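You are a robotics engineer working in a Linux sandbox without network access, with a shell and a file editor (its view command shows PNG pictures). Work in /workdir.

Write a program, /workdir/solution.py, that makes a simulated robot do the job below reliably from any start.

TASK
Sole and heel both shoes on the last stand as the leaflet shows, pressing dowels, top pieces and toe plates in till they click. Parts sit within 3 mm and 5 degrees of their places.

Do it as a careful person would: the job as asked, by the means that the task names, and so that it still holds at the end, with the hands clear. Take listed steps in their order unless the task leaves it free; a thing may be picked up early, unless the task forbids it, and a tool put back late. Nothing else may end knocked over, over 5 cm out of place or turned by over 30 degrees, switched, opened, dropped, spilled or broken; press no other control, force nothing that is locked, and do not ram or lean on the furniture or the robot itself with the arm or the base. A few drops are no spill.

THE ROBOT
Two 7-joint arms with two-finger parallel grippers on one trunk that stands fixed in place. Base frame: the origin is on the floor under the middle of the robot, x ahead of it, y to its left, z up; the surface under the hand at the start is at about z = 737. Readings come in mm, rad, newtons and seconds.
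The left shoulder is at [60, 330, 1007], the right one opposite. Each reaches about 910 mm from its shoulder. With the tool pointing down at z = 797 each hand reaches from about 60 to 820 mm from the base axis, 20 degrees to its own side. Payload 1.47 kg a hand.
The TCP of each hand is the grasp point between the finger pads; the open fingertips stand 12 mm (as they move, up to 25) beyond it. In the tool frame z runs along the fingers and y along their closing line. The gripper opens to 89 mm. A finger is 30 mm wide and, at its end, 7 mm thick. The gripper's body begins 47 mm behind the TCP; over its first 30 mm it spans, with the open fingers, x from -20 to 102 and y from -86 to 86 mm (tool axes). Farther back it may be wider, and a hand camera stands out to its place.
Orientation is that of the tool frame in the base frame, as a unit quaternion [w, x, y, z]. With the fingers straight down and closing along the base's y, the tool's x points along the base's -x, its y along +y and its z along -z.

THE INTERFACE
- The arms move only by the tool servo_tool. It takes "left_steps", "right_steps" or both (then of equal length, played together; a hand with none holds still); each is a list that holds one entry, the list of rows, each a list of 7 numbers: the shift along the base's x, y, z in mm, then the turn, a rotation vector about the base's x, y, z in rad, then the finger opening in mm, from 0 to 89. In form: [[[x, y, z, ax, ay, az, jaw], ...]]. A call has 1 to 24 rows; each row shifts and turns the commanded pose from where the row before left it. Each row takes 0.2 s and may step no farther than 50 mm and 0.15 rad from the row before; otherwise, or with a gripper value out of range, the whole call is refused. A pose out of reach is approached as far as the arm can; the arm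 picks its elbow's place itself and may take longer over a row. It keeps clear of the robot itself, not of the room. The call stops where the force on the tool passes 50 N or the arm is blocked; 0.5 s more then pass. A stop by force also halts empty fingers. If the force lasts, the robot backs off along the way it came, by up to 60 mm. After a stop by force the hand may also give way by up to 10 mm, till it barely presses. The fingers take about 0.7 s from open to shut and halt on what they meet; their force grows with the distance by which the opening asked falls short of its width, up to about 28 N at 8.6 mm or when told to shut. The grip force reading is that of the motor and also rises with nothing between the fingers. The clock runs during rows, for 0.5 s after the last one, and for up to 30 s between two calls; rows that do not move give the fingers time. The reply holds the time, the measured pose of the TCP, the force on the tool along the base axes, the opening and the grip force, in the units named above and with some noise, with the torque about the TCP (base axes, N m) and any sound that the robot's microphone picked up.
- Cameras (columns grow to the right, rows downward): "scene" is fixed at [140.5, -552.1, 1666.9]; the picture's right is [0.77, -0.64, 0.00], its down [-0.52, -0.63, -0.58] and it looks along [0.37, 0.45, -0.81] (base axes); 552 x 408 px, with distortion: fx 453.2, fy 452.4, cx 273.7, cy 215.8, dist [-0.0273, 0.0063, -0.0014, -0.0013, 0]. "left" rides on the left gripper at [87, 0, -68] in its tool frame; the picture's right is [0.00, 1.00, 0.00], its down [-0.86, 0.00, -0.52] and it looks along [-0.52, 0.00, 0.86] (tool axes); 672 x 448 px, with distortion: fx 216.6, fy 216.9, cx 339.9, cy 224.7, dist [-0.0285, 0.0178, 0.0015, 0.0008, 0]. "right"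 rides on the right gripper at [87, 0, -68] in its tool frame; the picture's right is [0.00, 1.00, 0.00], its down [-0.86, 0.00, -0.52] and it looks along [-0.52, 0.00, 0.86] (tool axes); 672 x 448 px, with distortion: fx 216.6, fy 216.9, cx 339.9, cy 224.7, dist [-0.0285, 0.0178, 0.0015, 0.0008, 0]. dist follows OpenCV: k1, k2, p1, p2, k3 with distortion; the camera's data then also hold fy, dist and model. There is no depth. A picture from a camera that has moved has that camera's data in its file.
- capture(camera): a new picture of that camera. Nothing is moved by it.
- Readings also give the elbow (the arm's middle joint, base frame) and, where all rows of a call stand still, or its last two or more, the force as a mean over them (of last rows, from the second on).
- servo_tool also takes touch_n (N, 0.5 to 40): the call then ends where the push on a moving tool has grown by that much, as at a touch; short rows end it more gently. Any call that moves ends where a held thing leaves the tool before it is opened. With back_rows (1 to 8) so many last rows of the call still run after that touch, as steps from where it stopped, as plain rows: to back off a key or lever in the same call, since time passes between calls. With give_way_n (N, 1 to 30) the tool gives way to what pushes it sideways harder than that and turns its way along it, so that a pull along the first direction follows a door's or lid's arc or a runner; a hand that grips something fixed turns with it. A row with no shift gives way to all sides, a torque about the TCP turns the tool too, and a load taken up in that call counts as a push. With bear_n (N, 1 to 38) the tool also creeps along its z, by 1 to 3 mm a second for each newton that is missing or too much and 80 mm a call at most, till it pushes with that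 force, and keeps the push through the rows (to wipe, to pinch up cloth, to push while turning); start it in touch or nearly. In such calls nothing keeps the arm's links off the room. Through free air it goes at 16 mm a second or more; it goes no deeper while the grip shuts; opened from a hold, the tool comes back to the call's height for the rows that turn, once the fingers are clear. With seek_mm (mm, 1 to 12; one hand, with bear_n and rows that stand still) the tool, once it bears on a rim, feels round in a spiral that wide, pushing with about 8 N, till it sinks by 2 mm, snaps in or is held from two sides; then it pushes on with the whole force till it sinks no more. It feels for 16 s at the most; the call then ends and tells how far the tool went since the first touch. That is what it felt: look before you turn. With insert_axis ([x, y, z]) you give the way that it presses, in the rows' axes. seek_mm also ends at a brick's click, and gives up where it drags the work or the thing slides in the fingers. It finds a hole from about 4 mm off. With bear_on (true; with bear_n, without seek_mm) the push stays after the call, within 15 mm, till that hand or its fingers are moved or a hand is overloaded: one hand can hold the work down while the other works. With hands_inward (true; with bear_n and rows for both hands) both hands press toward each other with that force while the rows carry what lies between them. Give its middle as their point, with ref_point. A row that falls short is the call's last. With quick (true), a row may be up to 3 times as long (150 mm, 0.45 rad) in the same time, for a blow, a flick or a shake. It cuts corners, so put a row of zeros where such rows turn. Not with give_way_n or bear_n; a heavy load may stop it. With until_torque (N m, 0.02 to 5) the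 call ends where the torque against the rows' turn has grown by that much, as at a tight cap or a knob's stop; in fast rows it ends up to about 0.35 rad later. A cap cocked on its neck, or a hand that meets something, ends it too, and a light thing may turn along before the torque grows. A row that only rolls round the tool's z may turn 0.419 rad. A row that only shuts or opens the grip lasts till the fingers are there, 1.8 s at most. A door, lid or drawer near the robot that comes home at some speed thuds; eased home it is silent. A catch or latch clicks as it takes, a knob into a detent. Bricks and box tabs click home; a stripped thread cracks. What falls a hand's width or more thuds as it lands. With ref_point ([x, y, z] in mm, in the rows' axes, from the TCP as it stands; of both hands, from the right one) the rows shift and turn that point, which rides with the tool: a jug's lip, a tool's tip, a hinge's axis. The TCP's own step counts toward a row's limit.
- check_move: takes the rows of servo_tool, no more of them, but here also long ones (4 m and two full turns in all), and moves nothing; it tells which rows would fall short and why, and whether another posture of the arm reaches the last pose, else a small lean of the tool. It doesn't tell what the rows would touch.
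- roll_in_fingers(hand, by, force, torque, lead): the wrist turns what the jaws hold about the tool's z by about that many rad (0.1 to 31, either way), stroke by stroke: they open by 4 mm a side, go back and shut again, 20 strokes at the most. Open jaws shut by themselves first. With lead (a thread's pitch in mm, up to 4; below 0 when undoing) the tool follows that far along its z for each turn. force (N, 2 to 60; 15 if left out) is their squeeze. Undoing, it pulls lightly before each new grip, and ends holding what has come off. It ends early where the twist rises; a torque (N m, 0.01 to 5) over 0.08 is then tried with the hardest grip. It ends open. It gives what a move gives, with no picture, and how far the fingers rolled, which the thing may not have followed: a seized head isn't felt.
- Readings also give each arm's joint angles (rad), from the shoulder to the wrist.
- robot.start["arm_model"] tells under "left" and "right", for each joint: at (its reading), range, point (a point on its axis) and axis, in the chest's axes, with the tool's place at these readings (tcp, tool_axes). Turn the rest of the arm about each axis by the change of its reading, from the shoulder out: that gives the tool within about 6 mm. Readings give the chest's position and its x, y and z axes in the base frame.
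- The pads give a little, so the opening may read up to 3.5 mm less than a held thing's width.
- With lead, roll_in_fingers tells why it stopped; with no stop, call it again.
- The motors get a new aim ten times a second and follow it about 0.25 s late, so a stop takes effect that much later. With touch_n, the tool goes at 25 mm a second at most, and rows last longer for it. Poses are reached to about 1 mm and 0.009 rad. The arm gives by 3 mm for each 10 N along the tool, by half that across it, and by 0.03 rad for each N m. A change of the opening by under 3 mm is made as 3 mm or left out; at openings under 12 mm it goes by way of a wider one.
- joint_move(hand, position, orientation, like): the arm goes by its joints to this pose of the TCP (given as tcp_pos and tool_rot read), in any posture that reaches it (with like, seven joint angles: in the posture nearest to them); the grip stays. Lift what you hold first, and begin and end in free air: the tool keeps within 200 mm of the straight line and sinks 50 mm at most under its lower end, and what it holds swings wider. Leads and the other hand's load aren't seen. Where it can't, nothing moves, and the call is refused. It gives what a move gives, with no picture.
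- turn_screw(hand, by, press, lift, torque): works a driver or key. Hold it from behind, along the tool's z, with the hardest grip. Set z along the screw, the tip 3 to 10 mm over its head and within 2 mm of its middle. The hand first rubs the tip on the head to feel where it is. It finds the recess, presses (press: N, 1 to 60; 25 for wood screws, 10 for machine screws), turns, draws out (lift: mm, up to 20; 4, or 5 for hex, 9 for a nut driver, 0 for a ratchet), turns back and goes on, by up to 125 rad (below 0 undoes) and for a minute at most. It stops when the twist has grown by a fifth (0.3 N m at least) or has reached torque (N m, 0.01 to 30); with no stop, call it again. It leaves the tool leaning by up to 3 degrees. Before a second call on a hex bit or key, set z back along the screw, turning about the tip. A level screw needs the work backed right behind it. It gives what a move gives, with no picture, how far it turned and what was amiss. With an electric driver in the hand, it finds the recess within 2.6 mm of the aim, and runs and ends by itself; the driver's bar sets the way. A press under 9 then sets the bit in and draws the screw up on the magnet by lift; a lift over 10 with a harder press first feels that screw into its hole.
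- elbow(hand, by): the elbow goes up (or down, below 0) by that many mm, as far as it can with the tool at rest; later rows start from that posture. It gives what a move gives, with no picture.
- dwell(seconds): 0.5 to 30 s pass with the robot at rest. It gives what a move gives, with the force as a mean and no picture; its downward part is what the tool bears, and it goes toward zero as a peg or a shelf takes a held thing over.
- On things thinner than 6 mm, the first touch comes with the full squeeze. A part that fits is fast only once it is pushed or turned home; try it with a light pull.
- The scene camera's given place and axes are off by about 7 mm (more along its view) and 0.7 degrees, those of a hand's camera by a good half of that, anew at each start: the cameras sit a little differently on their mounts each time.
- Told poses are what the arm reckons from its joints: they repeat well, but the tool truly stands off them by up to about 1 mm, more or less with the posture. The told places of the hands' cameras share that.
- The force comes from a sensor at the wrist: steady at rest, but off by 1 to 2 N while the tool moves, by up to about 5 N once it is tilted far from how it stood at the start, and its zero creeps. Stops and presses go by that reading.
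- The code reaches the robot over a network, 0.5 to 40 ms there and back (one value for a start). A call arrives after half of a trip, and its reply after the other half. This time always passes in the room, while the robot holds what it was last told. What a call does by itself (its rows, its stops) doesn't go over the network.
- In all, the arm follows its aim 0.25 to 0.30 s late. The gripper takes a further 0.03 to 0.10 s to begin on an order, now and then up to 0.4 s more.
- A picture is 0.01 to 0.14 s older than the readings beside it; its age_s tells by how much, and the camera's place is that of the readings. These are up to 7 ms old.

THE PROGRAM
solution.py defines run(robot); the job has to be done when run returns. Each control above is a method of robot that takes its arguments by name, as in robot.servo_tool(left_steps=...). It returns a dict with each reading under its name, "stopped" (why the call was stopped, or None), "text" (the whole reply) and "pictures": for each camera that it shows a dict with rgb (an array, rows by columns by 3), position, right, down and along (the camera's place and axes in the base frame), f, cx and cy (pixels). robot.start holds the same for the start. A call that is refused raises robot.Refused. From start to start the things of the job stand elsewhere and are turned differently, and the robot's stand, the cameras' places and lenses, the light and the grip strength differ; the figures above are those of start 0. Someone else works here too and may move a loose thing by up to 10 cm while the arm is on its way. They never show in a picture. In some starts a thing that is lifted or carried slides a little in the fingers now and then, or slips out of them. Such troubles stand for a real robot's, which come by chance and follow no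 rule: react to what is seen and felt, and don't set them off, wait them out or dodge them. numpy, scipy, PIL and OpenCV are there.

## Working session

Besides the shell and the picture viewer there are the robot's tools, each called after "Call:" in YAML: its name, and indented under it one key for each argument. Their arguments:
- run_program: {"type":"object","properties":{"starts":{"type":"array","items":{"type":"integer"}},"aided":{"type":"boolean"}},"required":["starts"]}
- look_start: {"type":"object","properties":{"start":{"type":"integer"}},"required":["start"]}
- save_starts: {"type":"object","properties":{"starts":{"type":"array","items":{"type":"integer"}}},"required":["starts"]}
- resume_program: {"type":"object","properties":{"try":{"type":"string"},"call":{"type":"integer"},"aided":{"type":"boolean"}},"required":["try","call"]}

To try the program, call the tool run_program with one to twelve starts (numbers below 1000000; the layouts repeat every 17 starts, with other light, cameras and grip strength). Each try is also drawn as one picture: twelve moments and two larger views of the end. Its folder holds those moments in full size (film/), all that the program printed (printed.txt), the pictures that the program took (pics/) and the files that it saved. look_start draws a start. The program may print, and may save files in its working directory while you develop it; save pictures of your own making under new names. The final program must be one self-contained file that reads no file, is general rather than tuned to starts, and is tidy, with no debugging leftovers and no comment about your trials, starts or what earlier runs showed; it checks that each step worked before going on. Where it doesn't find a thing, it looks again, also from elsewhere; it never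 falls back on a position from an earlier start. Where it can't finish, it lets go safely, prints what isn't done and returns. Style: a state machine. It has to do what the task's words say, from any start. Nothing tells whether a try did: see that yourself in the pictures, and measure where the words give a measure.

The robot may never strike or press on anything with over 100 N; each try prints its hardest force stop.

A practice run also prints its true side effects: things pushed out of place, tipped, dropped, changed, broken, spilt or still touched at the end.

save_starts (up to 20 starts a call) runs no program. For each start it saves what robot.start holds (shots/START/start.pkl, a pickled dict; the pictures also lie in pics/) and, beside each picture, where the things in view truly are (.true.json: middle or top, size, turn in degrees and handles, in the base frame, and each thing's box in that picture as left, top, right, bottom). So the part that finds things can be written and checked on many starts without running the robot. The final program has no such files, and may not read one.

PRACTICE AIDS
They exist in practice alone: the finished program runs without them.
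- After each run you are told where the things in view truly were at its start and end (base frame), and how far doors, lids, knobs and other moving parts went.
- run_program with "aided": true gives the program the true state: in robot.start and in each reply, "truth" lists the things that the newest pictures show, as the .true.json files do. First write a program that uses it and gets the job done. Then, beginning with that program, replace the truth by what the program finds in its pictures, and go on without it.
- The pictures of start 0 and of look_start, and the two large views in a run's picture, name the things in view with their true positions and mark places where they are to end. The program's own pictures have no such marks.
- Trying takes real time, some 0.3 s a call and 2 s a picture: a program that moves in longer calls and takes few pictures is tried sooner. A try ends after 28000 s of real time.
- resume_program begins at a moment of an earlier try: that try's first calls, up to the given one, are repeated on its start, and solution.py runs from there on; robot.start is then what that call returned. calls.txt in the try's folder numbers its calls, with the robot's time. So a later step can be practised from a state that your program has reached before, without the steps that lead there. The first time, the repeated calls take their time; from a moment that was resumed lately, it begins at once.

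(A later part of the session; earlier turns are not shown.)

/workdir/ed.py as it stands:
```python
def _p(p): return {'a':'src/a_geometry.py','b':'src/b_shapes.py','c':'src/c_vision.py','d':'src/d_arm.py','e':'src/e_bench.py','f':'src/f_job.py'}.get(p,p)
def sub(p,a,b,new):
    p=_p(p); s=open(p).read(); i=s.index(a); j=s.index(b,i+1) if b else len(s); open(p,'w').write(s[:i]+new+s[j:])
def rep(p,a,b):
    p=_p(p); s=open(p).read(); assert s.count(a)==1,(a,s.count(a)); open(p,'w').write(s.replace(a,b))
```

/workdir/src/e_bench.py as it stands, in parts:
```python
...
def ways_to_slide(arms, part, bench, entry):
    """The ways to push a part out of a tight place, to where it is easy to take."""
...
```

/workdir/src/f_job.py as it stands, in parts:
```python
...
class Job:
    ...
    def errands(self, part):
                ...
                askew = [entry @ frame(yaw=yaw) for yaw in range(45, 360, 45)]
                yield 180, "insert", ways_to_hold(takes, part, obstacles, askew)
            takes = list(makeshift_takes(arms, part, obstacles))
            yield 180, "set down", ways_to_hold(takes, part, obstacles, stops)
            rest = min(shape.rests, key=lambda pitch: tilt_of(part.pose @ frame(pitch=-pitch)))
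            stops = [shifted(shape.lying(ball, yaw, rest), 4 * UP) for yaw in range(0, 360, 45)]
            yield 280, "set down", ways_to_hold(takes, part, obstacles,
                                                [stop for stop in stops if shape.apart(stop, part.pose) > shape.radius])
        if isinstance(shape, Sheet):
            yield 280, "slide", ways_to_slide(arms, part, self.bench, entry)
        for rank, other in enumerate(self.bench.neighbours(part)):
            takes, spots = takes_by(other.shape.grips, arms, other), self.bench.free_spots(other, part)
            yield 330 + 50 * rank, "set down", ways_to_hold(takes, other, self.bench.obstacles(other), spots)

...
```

```bash
cd /workdir && cat src/e_bench.py
```

```text
# ---------------------------------------------------------------- the bench, and planning on it

LEANS = (0, 8, -8, 16, -16, 24, -24, 32, -32, 40, -40, 48, -48, 56, -56)
LOOKOUTS = ((-45, 55, -55), (-45, -55, -55), (0, 55, -70), (0, -55, -70), (-60, 0, -90), (0, 0, -70))

# How the tool sits on a grip: at the part's underside or not, turned about its z, leaning about
# the closing line, and rolled so that one finger reaches deeper than the other.
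Manner = namedtuple("Manner", "under turn lean roll", defaults=[0])
# An arm's grip on a part, with the tool's pose in the part's axes.
Take = namedtuple("Take", "arm grip manner tool")
# A way to move a part: a take, the opening with which to come and go, and the part's pose where
# it is picked and where it is put.
Hold = namedtuple("Hold", "cost part arm grip manner tool opening pick put")
# Where a part of some shape may lie, and from how far to look there.
Lead = namedtuple("Lead", "shape point distance")


class Part:
    def __init__(self, shape, pose):
        self.shape, self.pose = shape, pose

    @property
    def centre(self):
        return self.shape.centre(self.pose)


def shoe_on(stand, side):
    return stand @ frame(y=-MIRROR[side] * SHOE_SPACING / 2)


class Bench:
    """Where things are, as far as they have been seen."""

    def __init__(self, stand):
        self.stand, self.leaflet, self.mats = stand, None, {}
        self.loose, self.fitted, self.leads = [], [], []

    @property
    def level(self):
        return self.stand[2, 3] - SHOE_HEIGHT

    def boxes(self):
        foot = self.stand @ frame(z=-SHOE_HEIGHT)
        boxes = [box(foot, *corners) for corners in ROOM_BLOCKS]
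        for side in MIRROR:
            shoe = shoe_on(self.stand, side)
            boxes += sole_boxes(shoe, MIRROR[side], 32)
            boxes += [box(shoe, (x0, -y, -10), (x1, y, -depth)) for x0, x1, y, depth in SHOE_BLOCKS]
        for side, mat in self.mats.items():
            boxes += [box(mat, (x0, MIRROR[side] * y0, -20), (x1, MIRROR[side] * y1, z))
                      for x0, x1, y0, y1, z in MAT_BLOCKS]
        if self.leaflet is not None:
            boxes.append(box(self.leaflet, LEAFLET.low - 12 * UP, LEAFLET.high))
        return boxes + [b for part in self.fitted for b in part.shape.boxes(part.pose)]

    def fixtures(self):
        return Obstacles(self.boxes())

    def obstacles(self, but=None):
        return Obstacles(self.boxes() + [b for part in self.loose if part is not but
                                         for b in part.shape.boxes(part.pose)])

    def landmarks(self):
        """All the things whose outlines are known."""
        return (self.loose + self.fitted + [Part(SHOES[side], shoe_on(self.stand, side)) for side in MIRROR]
                + [Part(MAT, mat @ frame(z=MAT.thick)) for mat in self.mats.values()]
                + [Part(FOOT, self.stand @ frame(z=FOOT.thick - SHOE_HEIGHT))])

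    def neighbours(self, part):
        """The loose sheets that lie close by a part, the nearest first."""
        gaps = {other: Obstacles(other.shape.boxes(other.pose)).distance(apply(part.pose, part.shape.cloud)).min()
                for other in self.loose if other is not part and isinstance(other.shape, Sheet)}
        return sorted((other for other in gaps if gaps[other] < 35), key=gaps.get)

    def free_spots(self, part, blocked):
        """The nearest poses on the open bench in which a part may be laid, out of another one's way."""

        def free(pose):
            points = apply(pose, shape.cloud)
            return (norm(points - blocked.centre).min() > blocked.shape.radius + 40
                    and apply(inverse(self.stand), points)[:, 0].min() > -50
                    and obstacles.distance(points + 30 * UP).min() > 29.5)

        shape, obstacles = part.shape, self.obstacles()
        spots = apply(self.stand, grid(range(0, 400, 30), range(-540, 541, 30), (-SHOE_HEIGHT,)))
        poses = (shape.lying(frame(*spot), yaw_of(part.pose) + yaw, 0)
                 for spot in sorted(spots, key=lambda spot: norm(spot - part.centre)) for yaw in (0, -90, 90))
        return list(itertools.islice(filter(free, poses), 40))

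    def by_colour(self, shape, views, near, radius):
        """Sightings of the things of a shape that stand out by their colour round a point."""
        if isinstance(shape, Solid):
            fixtures = self.fixtures()
            for spot in solid_spots(shape, views):
                for guess in solid_guesses(shape, views, spot) if norm((spot - near)[:2]) < radius else []:
                    seen = fit_resting(shape, views, guess, 3)
                    if (fixtures.distance(apply(seen.pose, shape.core)).min() > -3
                            and apply(seen.pose, shape.cloud)[:, 2].min() > self.level - 5):
                        yield seen._replace(quality=seen.quality + 0.4 * (cover(shape, views, seen.pose) - 0.5))
            return
        plane = frame(*near[:2], near[2] + shape.thick / 2)
        for view in views:
            for guess in sheet_guesses(shape, view, plane, radius, np.arange(0, 360, 10), 3):
                guess = fit(shape, [view], guess, [15, 15, 12, 4, 4, 15], shape.radius / 8 + 2)
                if guess.quality > 0.35:
                    yield fit_resting(shape, views, fit(shape, views, guess.pose, [15] * 6, 5).pose, 3)

    def by_traces(self, shape, views, near, radius):
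        """Sightings of a strayed part, which may lie anyhow and on anything; doubtful ones become leads."""
        obstacles = self.obstacles()
        traces = [Traces(shape, view, self.landmarks(), obstacles) for view in views]
        traced = [fit_resting(shape, views, guess, 3) for guess in traced_guesses(shape, traces, near, radius)]
        for seen in sorted([*self.by_colour(shape, views, near, radius), *traced], key=lambda s: s.quality):
            contours = [shape.contour(view, seen.pose) for view in views]
            support = [trace.support(apply(seen.pose, points), normal)
                       for trace, (points, normal, _) in zip(traces, contours)]
            quality = 0.35 * seen.quality + 0.65 * np.array(support) + 0.03 * ((tilt_of(seen.pose) + 1) % 90 < 2)
            gap, point = obstacles.distance(apply(seen.pose, shape.cloud)).min(), shape.centre(seen.pose)
            rests = gap < 22 and obstacles.distance(apply(seen.pose, shape.core)).min() > -8
            expected = norm(point - near) < 8 or norm(point - near) < 22 and point[2] > self.stand[2, 3]
            plain = seen.seen > 0.55 and seen.quality > (0.8 if expected else 0.92) and shape not in SOLES.values()
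            if rests and (plain or quality.mean() > (0.6 if expected else 0.72)):
                yield seen._replace(quality=quality.mean())
            elif quality.max() > (0.6 if rests else 0.68):
                self.leads.insert(0, Lead(shape, point, 160))

    def locate(self, shape, views, near, radius, strayed):
        """The things of a shape that a pair of views shows round a point, the surest first."""
        if strayed and shape is not TOE_PLATE:
            sightings = self.by_traces(shape, views, near, radius)
        else:
            sightings = (s for s in self.by_colour(shape, views, near, radius) if s.quality > 0.78 and s.seen > 0.4)
        found = []
        for sighting in sorted(sightings, key=lambda s: -s.quality):
            part = Part(shape, sighting.pose)
            part.q = sighting.quality, sighting.seen  # DEBUG
            if all(norm(part.centre - other.centre) > 20 for other in found):
                found.append(part)
        return found

    def note_parts(self, shapes, views, near, radius, strayed=False):
        """Add the parts that the views show, and leads to small ones that they only hint at."""

        def distinct(part, other):
            small = isinstance(part.shape, Solid) and isinstance(other.shape, Solid)
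            return norm(part.centre - other.centre) > (4 if strayed and part.shape is not other.shape else
                                                       20 if small else 5 if other in self.fitted else 14)

        for view in views if strayed and self.leaflet is not None else []:
            view.hide([apply(self.leaflet, LEAFLET.cloud)])
        for shape in sorted(shapes, key=lambda s: -s.radius):
            for view in views:
                view.obstacles = self.obstacles() if strayed or isinstance(shape, Solid) else self.fixtures()
            for part in self.locate(shape, views, near, radius, strayed):
                if all(distinct(part, other) for other in self.loose + self.fitted):
                    self.loose.append(part)
            if shape is TOE_PLATE:
                self.leads += [Lead(shape, point, 180) for view in views
                               for point in patches(shape, view) if norm(point - near) < radius]

    def note_mat(self, side):
        """Find a mat from the parts on their rests; its empty rests are leads."""

        def places(mat):
            return [Lead(shape, shape.centre(mat @ pose), 200) for shape, pose in mat_places(side)]

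        def gap(place):
            return min([9] + [norm(part.centre - place.point) for part in self.loose if part.shape is place.shape])

        mats = [part.pose @ inverse(pose) for part in self.loose
                for shape, pose in mat_places(side) if shape is part.shape]
        mats = [frame(*mat[:2, 3], self.level, yaw_of(mat)) for mat in mats]
        mat = min(mats, key=lambda m: sum(map(gap, places(m))), default=None)
        empty = [place for place in places(mat) if gap(place) == 9] if mats else []
        if mats and len(empty) < 6:
            self.mats[side] = mat
            self.leads += empty

    def follow_mats(self, views):
        """Where a mat has been nudged, its parts have gone with it."""
        for view in views:
            view.obstacles = None
        for side, mat in self.mats.items():
            top = mat @ frame(z=MAT.thick)
            still, seen = (fit(MAT, views, top, [far, far, 0.3, 0.1, 0.1, far / 4], far) for far in (1, 25))
            if seen.seen > 0.25 and seen.quality > max(0.5, still.quality + 0.2) and MAT.apart(seen.pose, top) > 5:
                for part in self.loose:
                    if abs(apply(inverse(mat), part.centre) / (155, 155, 60)).max() < 1:
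                        part.pose = seen.pose @ inverse(top) @ part.pose
                self.mats[side] = frame(*seen.pose[:2, 3], self.level, yaw_of(seen.pose))
                print("mat moved", (seen.pose - top)[:3, 3], round(still.quality, 2), round(seen.quality, 2))  # DEBUG

    def note_leaflet(self, views):
        seen = fit(LEAFLET, views, leaflet_guess(views, self.level), [20, 20, 2, 2, 2, 6], 20)
        if seen.quality > 0.7 and seen.seen > 0.25:
            self.leaflet = seen.pose


def clearance(arm, tool, opening, obstacles, load=None):
    """The least gap between the obstacles and the hand with its load (points in the tool's axes)."""
    middles, radii = arm.balls(tool, opening)
    gap = (obstacles.distance(middles) - radii).min()
    return gap if load is None else min(gap, obstacles.distance(apply(tool, load)).min())


def route(arm, goal, obstacles, load):
    """The lowest way to the goal that clears the obstacles, and whether it is a tight one."""

    def gaps(poses):
        """The positions along a path, and the room that the hand has at each."""
        path = [blend(a, b, share) for a, b in zip(poses, poses[1:])
                for share in np.linspace(0, 1, int(norm(b[:3, 3] - a[:3, 3]) / 15) + 2)[1:]]
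        room = [min(clearance(arm, pose, opening, obstacles, load), arm.leeway(pose)) for pose in path]
        return np.array(path)[:, :3, 3], np.array(room)

    def margin(poses, wanted=14):
        """How much room is to spare along a path; less is wanted near its ends."""
        positions, room = gaps(poses)
        near_ends = np.min(end_room.clip(max=6) - 2 + 0.08 * norm(positions[:, None] - ends), 1)
        return np.min(room - near_ends.clip(max=wanted))

    def way_out(pose):
        """The pose, or the nearest one beside or behind it, from which the hand can rise."""
        ways = [-pose[:3, 2]] + [apply(frame(yaw=yaw), (1, 0, 0.05)) for yaw in range(0, 360, 45)]
        choices = []
        for shift in [0] + [far * way for far in (25, 55, 90, 140) for way in ways]:
            beside = arm.within_reach(shifted(pose, shift)) if choices else pose
            choices.append((margin([pose, beside, raised(beside, pose[2, 3] + 200)], 5), beside))
            if choices[-1][0] >= 0:
                break
        return max(choices, key=lambda choice: choice[0])[1]

    def raised(pose, z):
        return arm.within_reach(shifted(pose, max(z - pose[2, 3], 0) * UP))

    start, opening = arm.tool, arm.jaw if load is None else arm.opening
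    first, last = start, goal
    ends, end_room = (values[[0, -1]] for values in gaps([start, start, goal]))
    best = arm.sweep(start, goal)
    spare = margin([start] + best)
    if spare < 0:
        first, last = way_out(start), way_out(goal)
        for z in max(start[2, 3], goal[2, 3]) + np.arange(0, 230, 25):
            over = raised(first, z)
            path = [first, over] + arm.sweep(over, raised(last, z)) + [last, goal]
            room = margin([start] + path)
            if room > min(spare + 1.5, 0):
                best, spare = path, room
            if spare >= 0 or z > arm.shoulder[2] + 60:
                break
    return best, first is not start or last is not goal or gaps([start] + best)[1].min() < 4


def way_to_lift(arm, part, bench):
    """The poses by which to lift a gripped part: straight up, unless something hangs over it."""

    def room(poses):
        drawn, lifted = poses
        path = [blend(drawn, lifted, share) for share in (0.15, 0.3, 0.45, 0.6, 0.8, 1)]
        caught = above and Obstacles(above).distance(np.concatenate([apply(pose, load) for pose in path])).min() < 0
        hand = [clearance(arm, pose, arm.opening, obstacles) for pose in poses]
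        return min(2, hand[1], hand[0] + 4 if drawn is not tool else 2) - 4 * bool(caught)

    tool, obstacles = arm.tool, bench.obstacles(part)
    load = apply(inverse(tool) @ part.pose, part.shape.cloud)
    above = [b for other in bench.loose if other.centre[2] > part.centre[2] + 4 for b in other.shape.boxes(other.pose)]
    way = unit(np.cross(UP, tool[:3, 1]))
    starts = [tool] + [shifted(tool, far * way + UP) for far in (12, -12, 24, -24, 36, -36, 50, -50)]
    return max(([drawn, arm.within_reach(shifted(drawn @ frame(z=-back), up * UP))]
                for drawn in starts for back, up in ((0, 30), (15, 18), (30, 6), (0, 8))[:4 if drawn is tool else 3]), key=room)


def open_side(point, obstacles):
    """The direction, as near the vertical as may be, from which what is round a point is in sight."""
    points = point + grid((-25, 0, 25), (-25, 0, 25), (14,))
    directions = [apply(frame(yaw=yaw, pitch=lean), UP) for lean in (0, 20, 35, 50) for yaw in range(0, 360, 45)]
    return min(directions, key=lambda direction: np.sum(obstacles.free_share(point + 180 * direction, points) < 1))


def viewpoint(arm, point, eye, obstacles):
    """The easiest pose of the tool in which its camera looks at a point from about eye."""
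    choices = []
    for yaw, off, lift in itertools.product(range(0, 360, 30), (10, 25, 40), (0, 50, 100)):
        tool = frame(yaw=yaw) @ DOWN
        sight = apply(tool @ frame(pitch=-off), UP)
        tool = turned(tool, swing(sight, point - eye - lift * UP), np.zeros(3))
        wanted = shifted(tool, eye + lift * UP - apply(tool, CAMERA))
        tool = arm.within_reach(wanted)
        cost = (arm.strain(tool) + 0.5 * (2 * abs(off - 25) + lift + norm(tool[:3, 3] - wanted[:3, 3]))
                + 0.3 * (180 - tilt_of(tool)) + 0.05 * abs(arm.twist(tool) - arm.twist(arm.tool)))
        choices.append((cost, tool))
    for cost, tool in sorted(choices, key=lambda c: c[0]):
        if cost < np.inf and clearance(arm, tool, WIDE_OPEN, obstacles) > 20:
            return tool
    return None


def lookout(hold, obstacles):
    """A free pose of the tool beside a hold, from which the part is in sight, if there is one."""
    arm, points = hold.arm, apply(hold.pick, hold.part.shape.inner)
    for room, shift in itertools.product((10, 4), LOOKOUTS):
        tool = arm.within_reach(hold.pick @ hold.tool @ frame(*shift))
        if (arm.strain(tool) < np.inf and clearance(arm, tool, hold.opening, obstacles) > room
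                and np.mean(obstacles.free_share(apply(tool, CAMERA), points) > 0.9) > 0.7):
            return tool
    return None


@functools.lru_cache(maxsize=None)
def tool_on(shape, grip, manner):
    """The tool's pose in a part's axes for a grip."""
    rotation = frame(pitch=manner.lean) @ DOWN
    pad = apply(rotation, grid(np.arange(-15, 15.1), (0,), tip_reach(grip.width) - np.arange(0, 38, 0.5)))
    depth = pad[:, 2].min() + grip.bite - pad[:, 2]
    middle = pad[(depth > 0) & (depth < shape.thick), 0].mean()
    face = frame(*grip.at, pitch=grip.pitch) @ (shape.overturn if manner.under else frame())
    sunk = abs(np.sin(np.radians(manner.roll))) * grip.width / 2
    return (face @ frame(z=-sunk, yaw=grip.yaw - 90 + manner.turn, roll=manner.roll)
            @ shifted(rotation, [-middle, 0, -grip.bite - pad[:, 2].min()]))


def takes_by(grips, arms, part, rolls=(0,)):
    """All the ways in which the tools can sit on these grips of a part."""
    under = all(tilt_of(part.pose @ twin) > 110 for twin in part.shape.twins)
    manners = [Manner(under, *angles) for angles in itertools.product((0, 180), LEANS, rolls)]
    return [Take(arm, grip, manner, tool_on(part.shape, grip, manner))
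            for arm, grip, manner in itertools.product(arms, grips, manners)]


def makeshift_takes(arms, part, obstacles):
    """Takes of a part that lies in a tight place: good enough to move it, but not to fit it."""
    points = apply(part.pose, part.shape.cloud)

    def pinch(yaw, lean, roll, aside, bite):
        """The tool's pose, and the line between the two points of contact in its axes."""
        attitude = frame(yaw=yaw, roll=roll) @ frame(pitch=lean) @ DOWN
        local = points @ attitude[:3, :3]
        a, b = (np.average(local, 0, np.exp(5 * (y - y.max()))) for y in (-local[:, 1], local[:, 1]))
        depth = max(a[2], b[2]) + bite - tip_reach(min(b[1] - a[1], WIDE_OPEN))
        return attitude @ frame((a[0] + b[0]) / 2 + aside, (a[1] + b[1]) / 2, depth), b - a

    def trouble(x, arm):
        tool, line = pinch(*x)
        posture, skew = arm.posture(tool), angle_between(line, np.array([0, 1, 0]))
        gap = min(clearance(arm, shifted(tool, 2.5 * UP), min(line[1] + more, WIDE_OPEN), obstacles)
                  for more in (0, 13))
        excess = (3 - gap, 3 * (posture.stretch - FULL_STRETCH + 0.5), 22 - posture.bend, line[1] - 72,
                  abs(posture.twist) - 150, 15 - posture.berth, 0.5 * (skew - 25), abs(x[3]) + abs(line[0]) / 2 - 13.5)
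        return 10 * np.maximum(excess, 0).sum() + 0.5 * skew + abs(x - [0, 0, 0, 0, 4]) @ [0, 0.3, 0.5, 0.7, 3]

    bounds = np.array([(-270, 270), (-60, 60), (-15, 15), (-13, 13), (2.5, 8)])
    tries = grid(range(-180, 180, 10), range(-45, 46, 15), (0,), (-12, 0, 12), (3,)).reshape(12, -1, 5)
    for arm in arms:
        key = functools.partial(trouble, arm=arm)
        for x in sorted((min(sector, key=key) for sector in tries), key=key)[:6]:
            best = minimize(trouble, x, (arm,), "Nelder-Mead", bounds=bounds, options={
                "maxfev": 350, "initial_simplex": np.r_[[x], x - np.diag(np.where(x > bounds.mean(1), 1, -1) * [5, 7, 3, 4, 1])]})
            tool, line = pinch(*best.x)
            if best.fun < 100:
                grip = Grip(None, round(best.x[0] % 360 / 45), 0, line[1], 6.0, best.fun)
                yield Take(arm, grip, Manner(False, 0, 0), inverse(part.pose) @ tool)


def ways_to_hold(takes, part, obstacles, puts):
    """The ways to bring a part, by one of the takes, to one of the poses puts."""

    def easiest(poses, opening):
        choices = [(np.inf, None)]
        for pose in (pose @ twin for pose in poses for twin in (shape.twins if grip.width else [frame()])):
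            tilt = 180 - tilt_of(pose @ tool)
            strain = arm.strain(pose @ tool) if tilt < 66 else np.inf
            if strain == np.inf:
                continue
            gap = min(clearance(arm, shifted(pose @ tool, 2.5 * UP), jaw, obstacles) for jaw in (opening, grip.width))
            if gap > -1.5:
                room = clearance(arm, pose @ tool @ frame(z=-14), opening, obstacles)
                slant = angle_between(apply(pose @ tool, CAMERA) - shape.centre(pose), UP)
                choices.append((strain + 0.3 * tilt + max(0, 10 - 10 * gap, 25 - 120 * gap) + 4 * max(0, 8 - room)
                                + 0.6 * max(0, slant - 55), pose))
        return min(choices, key=lambda choice: choice[0])

    shape = part.shape
    for arm, grip, manner, tool in takes:
        for spare, risk in ((8 if shape in SOLES.values() else 13, 0), (6, 30)):
            opening = grip.width + spare
            pick_cost, pick = easiest([part.pose], opening)
            if pick is not None:
                break
        put_cost, put = easiest([] if pick is None else puts, opening)
        if put is not None:
            cost = (grip.cost + risk + 0.6 * abs(manner.lean) + 3 * abs(manner.roll) + pick_cost + put_cost
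                    + 0.1 * abs(part.centre[1] - put[1, 3])
                    + 0.08 * (abs(part.centre[1] - arm.shoulder[1]) + abs(put[1, 3] - arm.shoulder[1])))
            yield Hold(cost, part, arm, grip, manner, tool, opening, pick, put)


def cost_to_fit(arms, part, obstacles, entry):
    holds = ways_to_hold(takes_by(part.shape.grips, arms, part), part, obstacles, [entry])
    return min((hold.cost for hold in holds), default=np.inf)


def stopovers(arms, part, obstacles, entry, spots):
    """The poses in which to set a part down on one of the spots, so that it is then easy to fit."""
    shape = part.shape
    rest, *others = {TOE_PLATE: (49, 62, 75), DOWEL: (90,)}.get(
        shape, (0, 70, -70) if tilt_of(part.pose) > 90 else (0,))
    choices = []
    for spot in spots:
        costs = [cost_to_fit(arms, Part(shape, shape.lying(spot, yaw, rest)), obstacles, entry)
                 for yaw in range(-15, 330, 30)]
        choices += zip(np.maximum(costs, np.roll(costs, -1)), itertools.repeat(spot), range(0, 360, 30))
    least = min(cost for cost, _, _ in choices)
    return [shifted(shape.lying(spot, yaw, pitch), 8 * (shape is TOE_PLATE) * UP)
            for cost, spot, yaw in choices if cost < least + 45 for pitch in (rest, *others)]


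def pushes(arms, part, way):
    """The takes by which shut fingers stand behind a part, to push it along a level way."""

    def foremost(points, way):
        return np.average(points, 0, np.exp(points @ way - np.max(points @ way)))

    points = apply(part.pose, part.shape.cloud)
    off_line = abs((points - part.centre) @ np.cross(UP, way))
    rear = foremost(points[off_line < off_line.min() + 16], -way)
    floor = points[norm((points - rear)[:, :2]) < 25, 2].min() - 1.5
    leans = [(0, 0), *itertools.product((20, 40, 60), range(0, 360, 45))]
    for (lean, toward), spin in itertools.product(leans, range(0, 360, 45)):
        attitude = frame(yaw=np.degrees(np.arctan2(way[1], way[0])) + toward, pitch=lean) @ DOWN @ frame(yaw=spin)
        finger = apply(attitude, grid((-15, 15), (-7, 7), tip_reach(0) - np.arange(0, 40, 2)))
        lowest = finger[:, 2].min()
        front = foremost(finger[finger[:, 2] < lowest + min(np.ptp(points[:, 2]), 12) + 2], way)
        tool = shifted(attitude, np.r_[(rear - 2.5 * way - front)[:2], floor - lowest])
        grip = Grip(None, tuple(way.round(1)), lean, 0.0, 8.0, 10 * bool(spin % 90))
        yield from (Take(arm, grip, Manner(False, 0, 0), inverse(part.pose) @ tool) for arm in arms)


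def ways_to_slide(arms, part, bench, entry):
    """The ways to push a part out of a tight place, to where it is easy to take."""

    def gap(pose):
        return obstacles.distance(apply(pose, shape.cloud) + 3 * UP).min()

    def free(pose):
        return gap(pose) > min(gap(part.pose), 0) - 1.5 and apply(inverse(bench.stand), shape.centre(pose))[0] > -50

    def easy(pose):
        return cost_to_fit(arms, Part(shape, pose), obstacles, entry if shape in SOLES.values() else pose) < 130

    shape, obstacles = part.shape, bench.obstacles(part)
    for yaw in np.arange(0, 360, 45) + yaw_of(part.pose if isinstance(shape, Sheet) else bench.stand):
        way = frame(yaw=yaw)[:3, 0]
        path = list(itertools.takewhile(free, (shifted(part.pose, far * way) for far in range(10, 141, 10))))
        for goal in itertools.islice(filter(easy, path[3::2]), 1):
            for hold in ways_to_hold(pushes(arms, part, way), part, obstacles, [goal]):
                tools = (shifted(blend(part.pose, goal, share) @ hold.tool, 2.5 * UP) for share in (0.25, 0.5, 0.75))
                if all(clearance(hold.arm, tool, 0, obstacles) > -0.5 for tool in tools):
                    yield hold._replace(cost=hold.cost + 0.4 * shape.apart(part.pose, goal))
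```

```bash
cd /workdir && cat src/d_arm.py; cat t53.py; cat build.py
```

```text
# ---------------------------------------------------------------- the arms

DOWN = frame(roll=180)                    # the fingers point down and the camera is ahead of them
CAMERA = np.array([87.0, 0.0, -68.0])     # in the tool's axes
UPPER_ARM, FOREARM, WRIST_OFFSET, HAND_LENGTH = 297.7, 351.2, 76.0, 247.0
FOREARM_KINK = np.radians(12.75)
ELBOW_RADIUS = 150.0
FULL_STRETCH = 644.0
EASY_POSTURE = [0.0, -0.5, 0.0, 2.1, 0.0, 1.4, 0.0]
WIDE_OPEN = 89.0
PUSHES = (14, 26, 38, 42, 45, 48, 48)
GIVE = (0.25, 0.7)                        # how far each newton on the tool moves it outward and up

# How an arm stands: stretch is from shoulder to wrist, bend and twist are the angles of the last
# two joints, and berth is how much nearer the robot would let it come to the other arm at rest.
Posture = namedtuple("Posture", "elbow wrist stretch bend twist berth")


class Setback(Exception):
    """A step did not work out and has to be taken up afresh."""


@functools.lru_cache(maxsize=None)
def hand_balls(opening):
    """Balls (x, y, z, radius) in the tool's axes that cover the fingers, gripper and camera."""
    half, tip = opening / 2, tip_reach(opening)
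    side = np.r_[grid((-15, 15), (half, half + 7), (tip,), (0,)),
                 grid((-13, -6, 0, 6, 13), (half + 2, half + 5.5), (tip - 2, tip - 9), (2,)),
                 grid((-10, 0, 10), (half + 5.5,), (tip - 20, tip - 32), (6,)),
                 grid((-8, 8), (half + 10,), (tip - 49,), (12,)),
                 grid((-9, 9), (half + 24, half + 37.5), (tip - 65,), (9,)),
                 grid((-5, 5), (half + 27,), (tip - 82,), (13,)),
                 grid((-17, 17), (12, 38), (-54,), (12,)),
                 [(0, 24, -72, 30), (0, 16, -98, 33), (0, 10, -125, 36), (0, 42, -160, 13),
                  (86, 8, -84, 22), (-43, 6, -92, 19), (-43, 6, -108, 19)]]
    middle = np.r_[[(55, 0, -108, 15)], grid((0,), (0,), np.arange(-250, -149, 25), (40,))]
    return np.r_[side, side * [1, -1, 1, 1], middle]


@functools.lru_cache(maxsize=4096)
def posture_at(tool, shoulder, rest):
    """How an arm stands, with its elbow up, to bring the tool to a pose (given as bytes)."""
    axis, tcp = (tool := np.frombuffer(tool).reshape(4, 4))[:3, 2:].T
    wrist = flange = tcp - HAND_LENGTH * axis
    ahead = unit((flange - shoulder) * [1, 1, 0])
    for _ in range(3):
        wrist = flange - WRIST_OFFSET * ahead
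        stretch, along = norm(wrist - shoulder), unit(wrist - shoulder)
        cosine = np.clip((UPPER_ARM ** 2 - FOREARM ** 2 + stretch ** 2) / (2 * stretch * UPPER_ARM), -1, 1)
        over = unit(UP - along[2] * along)
        elbow = shoulder + UPPER_ARM * (cosine * along + np.sqrt(1 - cosine ** 2) * over)
        fall = np.arctan2((elbow - wrist) @ over, (wrist - elbow) @ along) + FOREARM_KINK
        forearm = np.cos(fall) * along - np.sin(fall) * over
        ahead = unit(forearm - (forearm @ axis) * axis)
    under = -np.sin(fall) * along - np.cos(fall) * over
    downward = unit(axis - (axis @ forearm) * forearm) @ under
    bend = angle_between(forearm, axis) * np.interp(downward, (-0.8, 0.4), (0, 1))
    twist = np.degrees(np.arctan2(-ahead @ tool[:3, 1], ahead @ tool[:3, 0]))
    other_arm = np.array([[shoulder], [rest + 80 * UP], [rest + 230 * UP]]) * [1, -1, 1]
    return Posture(elbow, wrist, stretch, bend, twist, norm(other_arm - [wrist, tcp - 150 * axis]).min() - 235)


class Link:
    """The robot, with its latest readings and the clicks heard so far."""

    def __init__(self, robot):
        self.robot, self.readings, self.clicks = robot, robot.start, 0

    def call(self, control, **arguments):
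        try:
            reply = getattr(self.robot, control)(**arguments)
        except self.robot.Refused as refusal:
            raise Setback(refusal) from refusal
        self.clicks += any(sound in str(reply.get("heard")) for sound in ("snap", "click"))
        self.readings = {**self.readings, **reply}
        return reply


class Arm:
    """One arm with its gripper and camera."""

    def __init__(self, link, side):
        self.link, self.side = link, side
        start = link.robot.start
        self.model, self.chest = start["arm_model"][side], frame(*start["chest position"])
        self.shoulder = apply(self.chest, self.model["point"][0])
        self.rest = shifted(DOWN, self.shoulder + [310, -110 * MIRROR[side], 20])
        self.grey = bench_tone(start["pictures"][side]["rgb"])
        self.jaw = WIDE_OPEN
        self.aim = self.tool              # where the rows sent so far have led the tool
        self.load = 0                     # how hard the tool was last told to push
        self.fix = np.eye(4)
        self.stand = None                 # the stand's pose as this arm reckons it
        self.room = None                  # the walls and the bench, once they are known

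    def reading(self, name):
        return np.array(self.link.readings[f"{self.side}_{name}"], float)

    @property
    def tool(self):
        rotation = Rotation.from_quat(np.roll(self.reading("tool_rot"), -1)).as_matrix()
        return pose_of(rotation, self.reading("tcp_pos"))

    @property
    def opening(self):
        return float(self.reading("opening"))

    @property
    def joints(self):
        return np.degrees(self.reading("joint angles"))

    def chain(self, joints):
        """The places and axes of the joints at these angles, and the TCP's place."""
        pose, places, axes = self.chest, [], []
        for angle, place, axis in zip(joints - np.degrees(self.model["at"]), self.model["point"], self.model["axis"]):
            places.append(apply(pose, place))
            axes.append(pose[:3, :3] @ axis)
            pose = turned(pose, angle * axes[-1], places[-1])
        return np.array(places), np.array(axes), apply(pose, self.model["tcp"])

    def elbow_drift(self, joints):
        """How far the elbow has swung out to a side, as a share of what is safe."""
        elbow, wrist = self.chain(joints)[0][3:5]
        aside = abs((elbow - self.shoulder) @ unit(np.cross(UP, wrist - self.shoulder)))
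        gap = self.room.distance(elbow[None])[0] - ELBOW_RADIUS if self.room else 30
        return max(aside / 90, min(aside / 25, 1 - gap / 90))

    def safe_rows(self, path):
        """How many of the poses the arm can follow, with the least motion, before its elbow drifts too far."""
        joints = self.joints
        for count, (a, b) in enumerate(zip([self.aim] + path, path)):
            places, axes, tcp = self.chain(joints)
            slopes = np.c_[np.radians(np.cross(axes, tcp - places)), axes].T
            joints = joints + np.linalg.pinv(slopes) @ np.r_[(b - a)[:3, 3], turn_vector(b @ inverse(a))]
            if count > 1 and self.elbow_drift(joints) > 1:
                return count
        return len(path)

    def posture(self, tool):
        return posture_at(tool.tobytes(), tuple(self.shoulder), tuple(self.rest[:3, 3]))

    def twist(self, tool):
        return self.posture(tool).twist

    def strain(self, tool):
        """How awkward a pose is for the arm; infinite where it is out of reach."""
        _, _, stretch, bend, twist, berth = self.posture(tool)
        if not 205 < stretch < FULL_STRETCH or abs(twist) > 160 or bend < 18 or berth < 12:
            return np.inf
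        return (max(0, stretch - 625, 8 * (stretch - 637), 0.2 * (260 - stretch))
                + max(0.03 * abs(twist), 0.4 * (abs(twist) - 105)) + max(0, 30 - bend))

    def leeway(self, tool):
        """How far a pose is from those at which the wrist flips over or the robot meets itself."""
        posture = self.posture(tool)
        return min(posture.bend - 6, posture.stretch - 190, posture.berth)

    def outward(self, tool):
        return unit((tool[:3, 3] - self.shoulder) * [1, 1, 0])

    def within_reach(self, tool):
        """The pose, drawn toward the shoulder as far as it must be."""
        return shifted(tool, -1.1 * max(0, self.posture(tool).stretch - FULL_STRETCH + 3) * self.outward(tool))

    def balls(self, tool, opening):
        """The middles and radii of balls that cover the hand and the forearm."""
        hand, posture = hand_balls(round(opening)), self.posture(tool)
        forearm = np.linspace(posture.wrist, posture.elbow, 5)
        return np.r_[apply(tool, hand[:, :3]), forearm], np.r_[hand[:, 3], [60] * 4, ELBOW_RADIUS]

    def sweep(self, start, goal):
        """Poses from start to goal along which the last joint stays within its range."""
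        joint = MIRROR[self.side] * self.joints[-1]
        twists = joint + (self.twist(start) - joint + 180) % 360 - 180, self.twist(goal)
        count = int(max(norm(goal[:3, 3] - start[:3, 3]) / 40, abs(twists[1] - twists[0]) / 15)) + 1
        poses = []
        for share in np.arange(1, count) / count:
            pose = turned(start, share * swing(start[:3, 2], goal[:3, 2]), start[:3, 3])
            pose = self.within_reach(shifted(pose, share * (goal[:3, 3] - start[:3, 3])))
            poses.append(pose @ frame(yaw=np.interp(share, (0, 1), twists) - self.twist(pose)))
        return poses + [goal]

    def move(self, poses, step=32.0, rest=0, **options):
        """Take the tool through the poses and let it rest; gives the reason if it was stopped."""
        path = [self.aim]
        for a, b in zip(path + poses, poses):
            count = int(max(norm(b[:3, 3] - a[:3, 3]) / step, norm(turn_vector(b @ inverse(a))) / 7.5)) + 1
            path += [blend(a, b, (i + 1) / count) for i in range(count)]
        path = path[1:] + path[-1:] * rest
        while path:
            count = self.safe_rows(path[:24]) if step > 30 else 24
            leg, path = path[:count], path[count:]
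            rows = [np.r_[b[:3, 3] - a[:3, 3], np.radians(turn_vector(b @ inverse(a))), self.jaw].tolist()
                    for a, b in zip([self.aim] + leg, leg)]
            reply = self.link.call("servo_tool", **{self.side + "_steps": [rows]}, **options)
            self.aim = leg[-1]
            if reply["stopped"] or "bear_n" in options or "out of reach" in reply["text"]:
                self.aim = self.tool
                return reply["stopped"] or ("the arm fell short" if path else None)
            if path and step > 30:
                self.raise_elbow()
        return None

    def miss(self, goal):
        """How far the fingertips are from where they would be at the goal."""
        tips = grid((-15, 15), (-15, 15), (20,))
        return norm(apply(self.tool, tips) - apply(goal, tips)).mean()

    def settle(self, goal, **options):
        """Lower the tool to a pose close by, again and again till it stands there exactly."""
        for _ in range(5):
            self.aim = blend(self.aim, self.tool, 0.6)
            stopped = self.move([shifted(goal, 2.5 * UP), goal], step=5, rest=1, **options)
            if stopped or self.miss(goal) < 0.5:
                return stopped
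        return None

    def bear(self, force):
        """Push straight down on what the tool touches, giving way to all sides."""
        self.load = force
        if force <= 38:
            return self.move([], rest=10, bear_n=force, give_way_n=1, insert_axis=[0, 0, -1])
        excess = self.reading("contact_force") - force * UP
        return self.move([shifted(self.aim, 0.5 * excess)], step=1.0, rest=2)

    def push_till_click(self):
        """Push harder and harder; give up where the fingertips slip off."""
        start = self.tool
        for force in PUSHES:
            if self.link.clicks or self.miss(start) > 11 or self.bear(force):
                return

    def draw_back(self, height):
        """Raise the tool, and take back in the same row what the arm has given under a push."""
        tool = self.tool
        self.aim = shifted(tool, -self.load * (GIVE[0] * self.outward(tool) + GIVE[1] * UP))
        self.move([self.within_reach(shifted(tool, height * UP))], step=49.9 if self.load > 3 else 10, rest=1)
        self.aim, self.load = self.tool, 0

    def grip(self, width):
        self.jaw = max(width - 12, 0.0)
        self.move([], rest=5)

    def let_go(self, opening):
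        """Ease the grip off before the fingers move, so that the part doesn't spring."""
        openings = [*np.arange(max(self.jaw + 4, 12), opening - 3, 4.0), opening, opening]
        self.link.call("servo_tool", **{self.side + "_steps": [[[0.0] * 6 + [float(o)] for o in openings]]})
        self.jaw = opening

    def raise_elbow(self):
        """Bring the elbow back over the arm where it has swung out to a side."""
        for _ in range(3):
            if self.elbow_drift(self.joints) > 0.6:
                lacking = (self.posture(self.tool).elbow - self.reading("elbow"))[2]
                self.link.call("elbow", hand=self.side, by=float(max(lacking, 0) + 10))

    def unwind(self):
        """Go by the joints to the resting pose, and into an easy posture."""
        orientation = np.roll(Rotation.from_matrix(self.rest[:3, :3]).as_quat(), 1)
        self.link.call("joint_move", hand=self.side, position=self.rest[:3, 3].tolist(),
                       orientation=orientation.tolist(), like=EASY_POSTURE)

    def view(self, picture, obstacles=None):
        return View(picture, self.fix, self.grey, self.tool, self.opening, obstacles)

    def look(self, obstacles=None):
        return self.view(self.link.call("capture", camera=self.side)["pictures"][self.side], obstacles)


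from off import *
import cProfile
run,call=sys.argv[1],int(sys.argv[2])
job=snap(run,call); S=job.bench.stand; print(ps(S))
for part in job.loose(job.step.shape):
    print('part',ps(inverse(S)@part.pose), (inverse(S)@part.pose)[:3,2])
    t=time.time()
    for detour,errand,holds in job.errands(part):
        H=sorted(holds,key=lambda h:h.cost); print(detour,errand,len(H),f'{time.time()-t:.0f}s',*[f'| {h.arm.side[0]} {h.cost:.0f} w{h.grip.width:.0f} {h.part.shape.name[:4]}{apply(inverse(S),h.part.shape.centre(h.put))[:2].round() if detour>300 else ""} {h.grip.at} {tuple(map(int,h.manner))} t{180-tilt_of(h.pick@h.tool):.0f}/{180-tilt_of(h.put@h.tool):.0f}' for h in H[:2]])
"""build.py clean | build.py "dict(...)" [run call] [extra.py]"""
import sys,glob,pickle,base64
src=''.join(open(f).read() for f in sorted(glob.glob('/workdir/src/*.py')))
if sys.argv[1]!='clean':
    cfg=eval(sys.argv[1]); rest=sys.argv[2:]; extra=''
    if rest and rest[-1].endswith('.py'): extra=open(rest.pop()).read()
    if rest:
        S=pickle.load(open(glob.glob(f'/workdir/runs/{rest[0]}*/snaps.pkl')[0],'rb')); cfg['call']=int(rest[1]); import tr; cfg['models']=tr.start(0)['arm_model']; cfg['snap']=base64.b64encode(S[cfg['call']]).decode()
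    src+=f'\nCONFIG={cfg!r}\n'+open('/workdir/dbg.py').read()+extra
if sys.argv[1]=='clean': src=''.join(l for l in src.splitlines(True) if not l.rstrip().endswith('# DEBUG'))
compile(src,'solution.py','exec'); open('/workdir/solution.py','w').write(src); print(len(src.splitlines()),'lines')
```

```bash
cd /workdir && python3 - <<'E'
from ed import *
rep('f','''        if isinstance(shape, Sheet):
            yield 280, "slide", ways_to_slide(arms, part, self.bench, entry)
''','''        yield 280, "slide", ways_to_slide(arms, part, self.bench, entry)
''')
E
(python3 t53.py 038/7 1063; python3 t53.py 038/2 509) > o1.txt 2>&1 & (python3 t53.py 038/14 1338; python3 t53.py 038/0 100; python3 t53.py 039/39 296) > o2.txt 2>&1; wait; cat o1.txt o2.txt
```

```text
>>> [355.15   8.01 860.36] yaw 2.9 tilt 0.0
>>> part [ 162.85  -49.79 -120.81] yaw -121.3 tilt 180.0 [ 0. -0. -1.]
>>> 0 insert 0 0s
>>> 40 insert 0 2s
>>> 120 set down 0 10s
>>> 180 insert 0 10s
>>> 180 set down 0 23s
>>> 280 set down 0 23s
>>> 280 slide 0 32s
>>> [398.08 -46.38 866.75] yaw 1.6 tilt 0.0
>>> part [  70.58   35.71 -108.63] yaw 103.3 tilt 90.0 [ 0.97  0.23 -0.  ]
>>> 0 insert 0 1s
>>> 120 set down 0 23s
>>> 180 set down 0 36s
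>>> 280 set down 0 36s
>>> 280 slide 0 76s
>>> [486.37  50.94 854.76] yaw -5.8 tilt 0.0
>>> part [ 135.11 -114.36 -124.21] yaw -169.5 tilt 180.0 [-0. -0. -1.]
>>> 0 insert 0 0s
>>> 40 insert 0 2s
>>> 120 set down 0 7s
>>> 180 insert 0 7s
>>> 180 set down 0 20s
>>> 280 set down 0 20s
>>> 280 slide 0 24s
>>> [397.22  40.43 859.75] yaw -4.0 tilt 0.0
>>> part [  72.82 -122.07 -121.34] yaw -0.9 tilt 0.0 [-0.  0.  1.]
>>> 0 insert 0 1s
>>> 40 insert 0 3s
>>> 120 set down 0 16s
>>> 180 set down 0 28s
>>> 280 set down 0 28s
>>> 280 slide 0 32s
>>> 330 set down 58 39s | r 73 w54 sole[ 120. -510.] (68, 2.7, np.float64(3.445945945945946)) (0, 0, 16, 0) t5/5 | r 74 w54 sole[300.   0.] (68, 2.7, np.float64(3.445945945945946)) (0, 0, 8, 0) t3/3
>>> [455.7  -19.   872.24] yaw -0.3 tilt 0.0
>>> part [ -26.66 -136.74 -108.77] yaw -3.5 tilt 15.5 [-0.03  0.27  0.96]
>>> 0 insert 0 1s
>>> 40 insert 0 3s
>>> 280 slide 6 5s | r 96 w0 sole None (0, 0, 0, 0) t40/40 | r 117 w0 sole None (0, 0, 0, 0) t40/40
```

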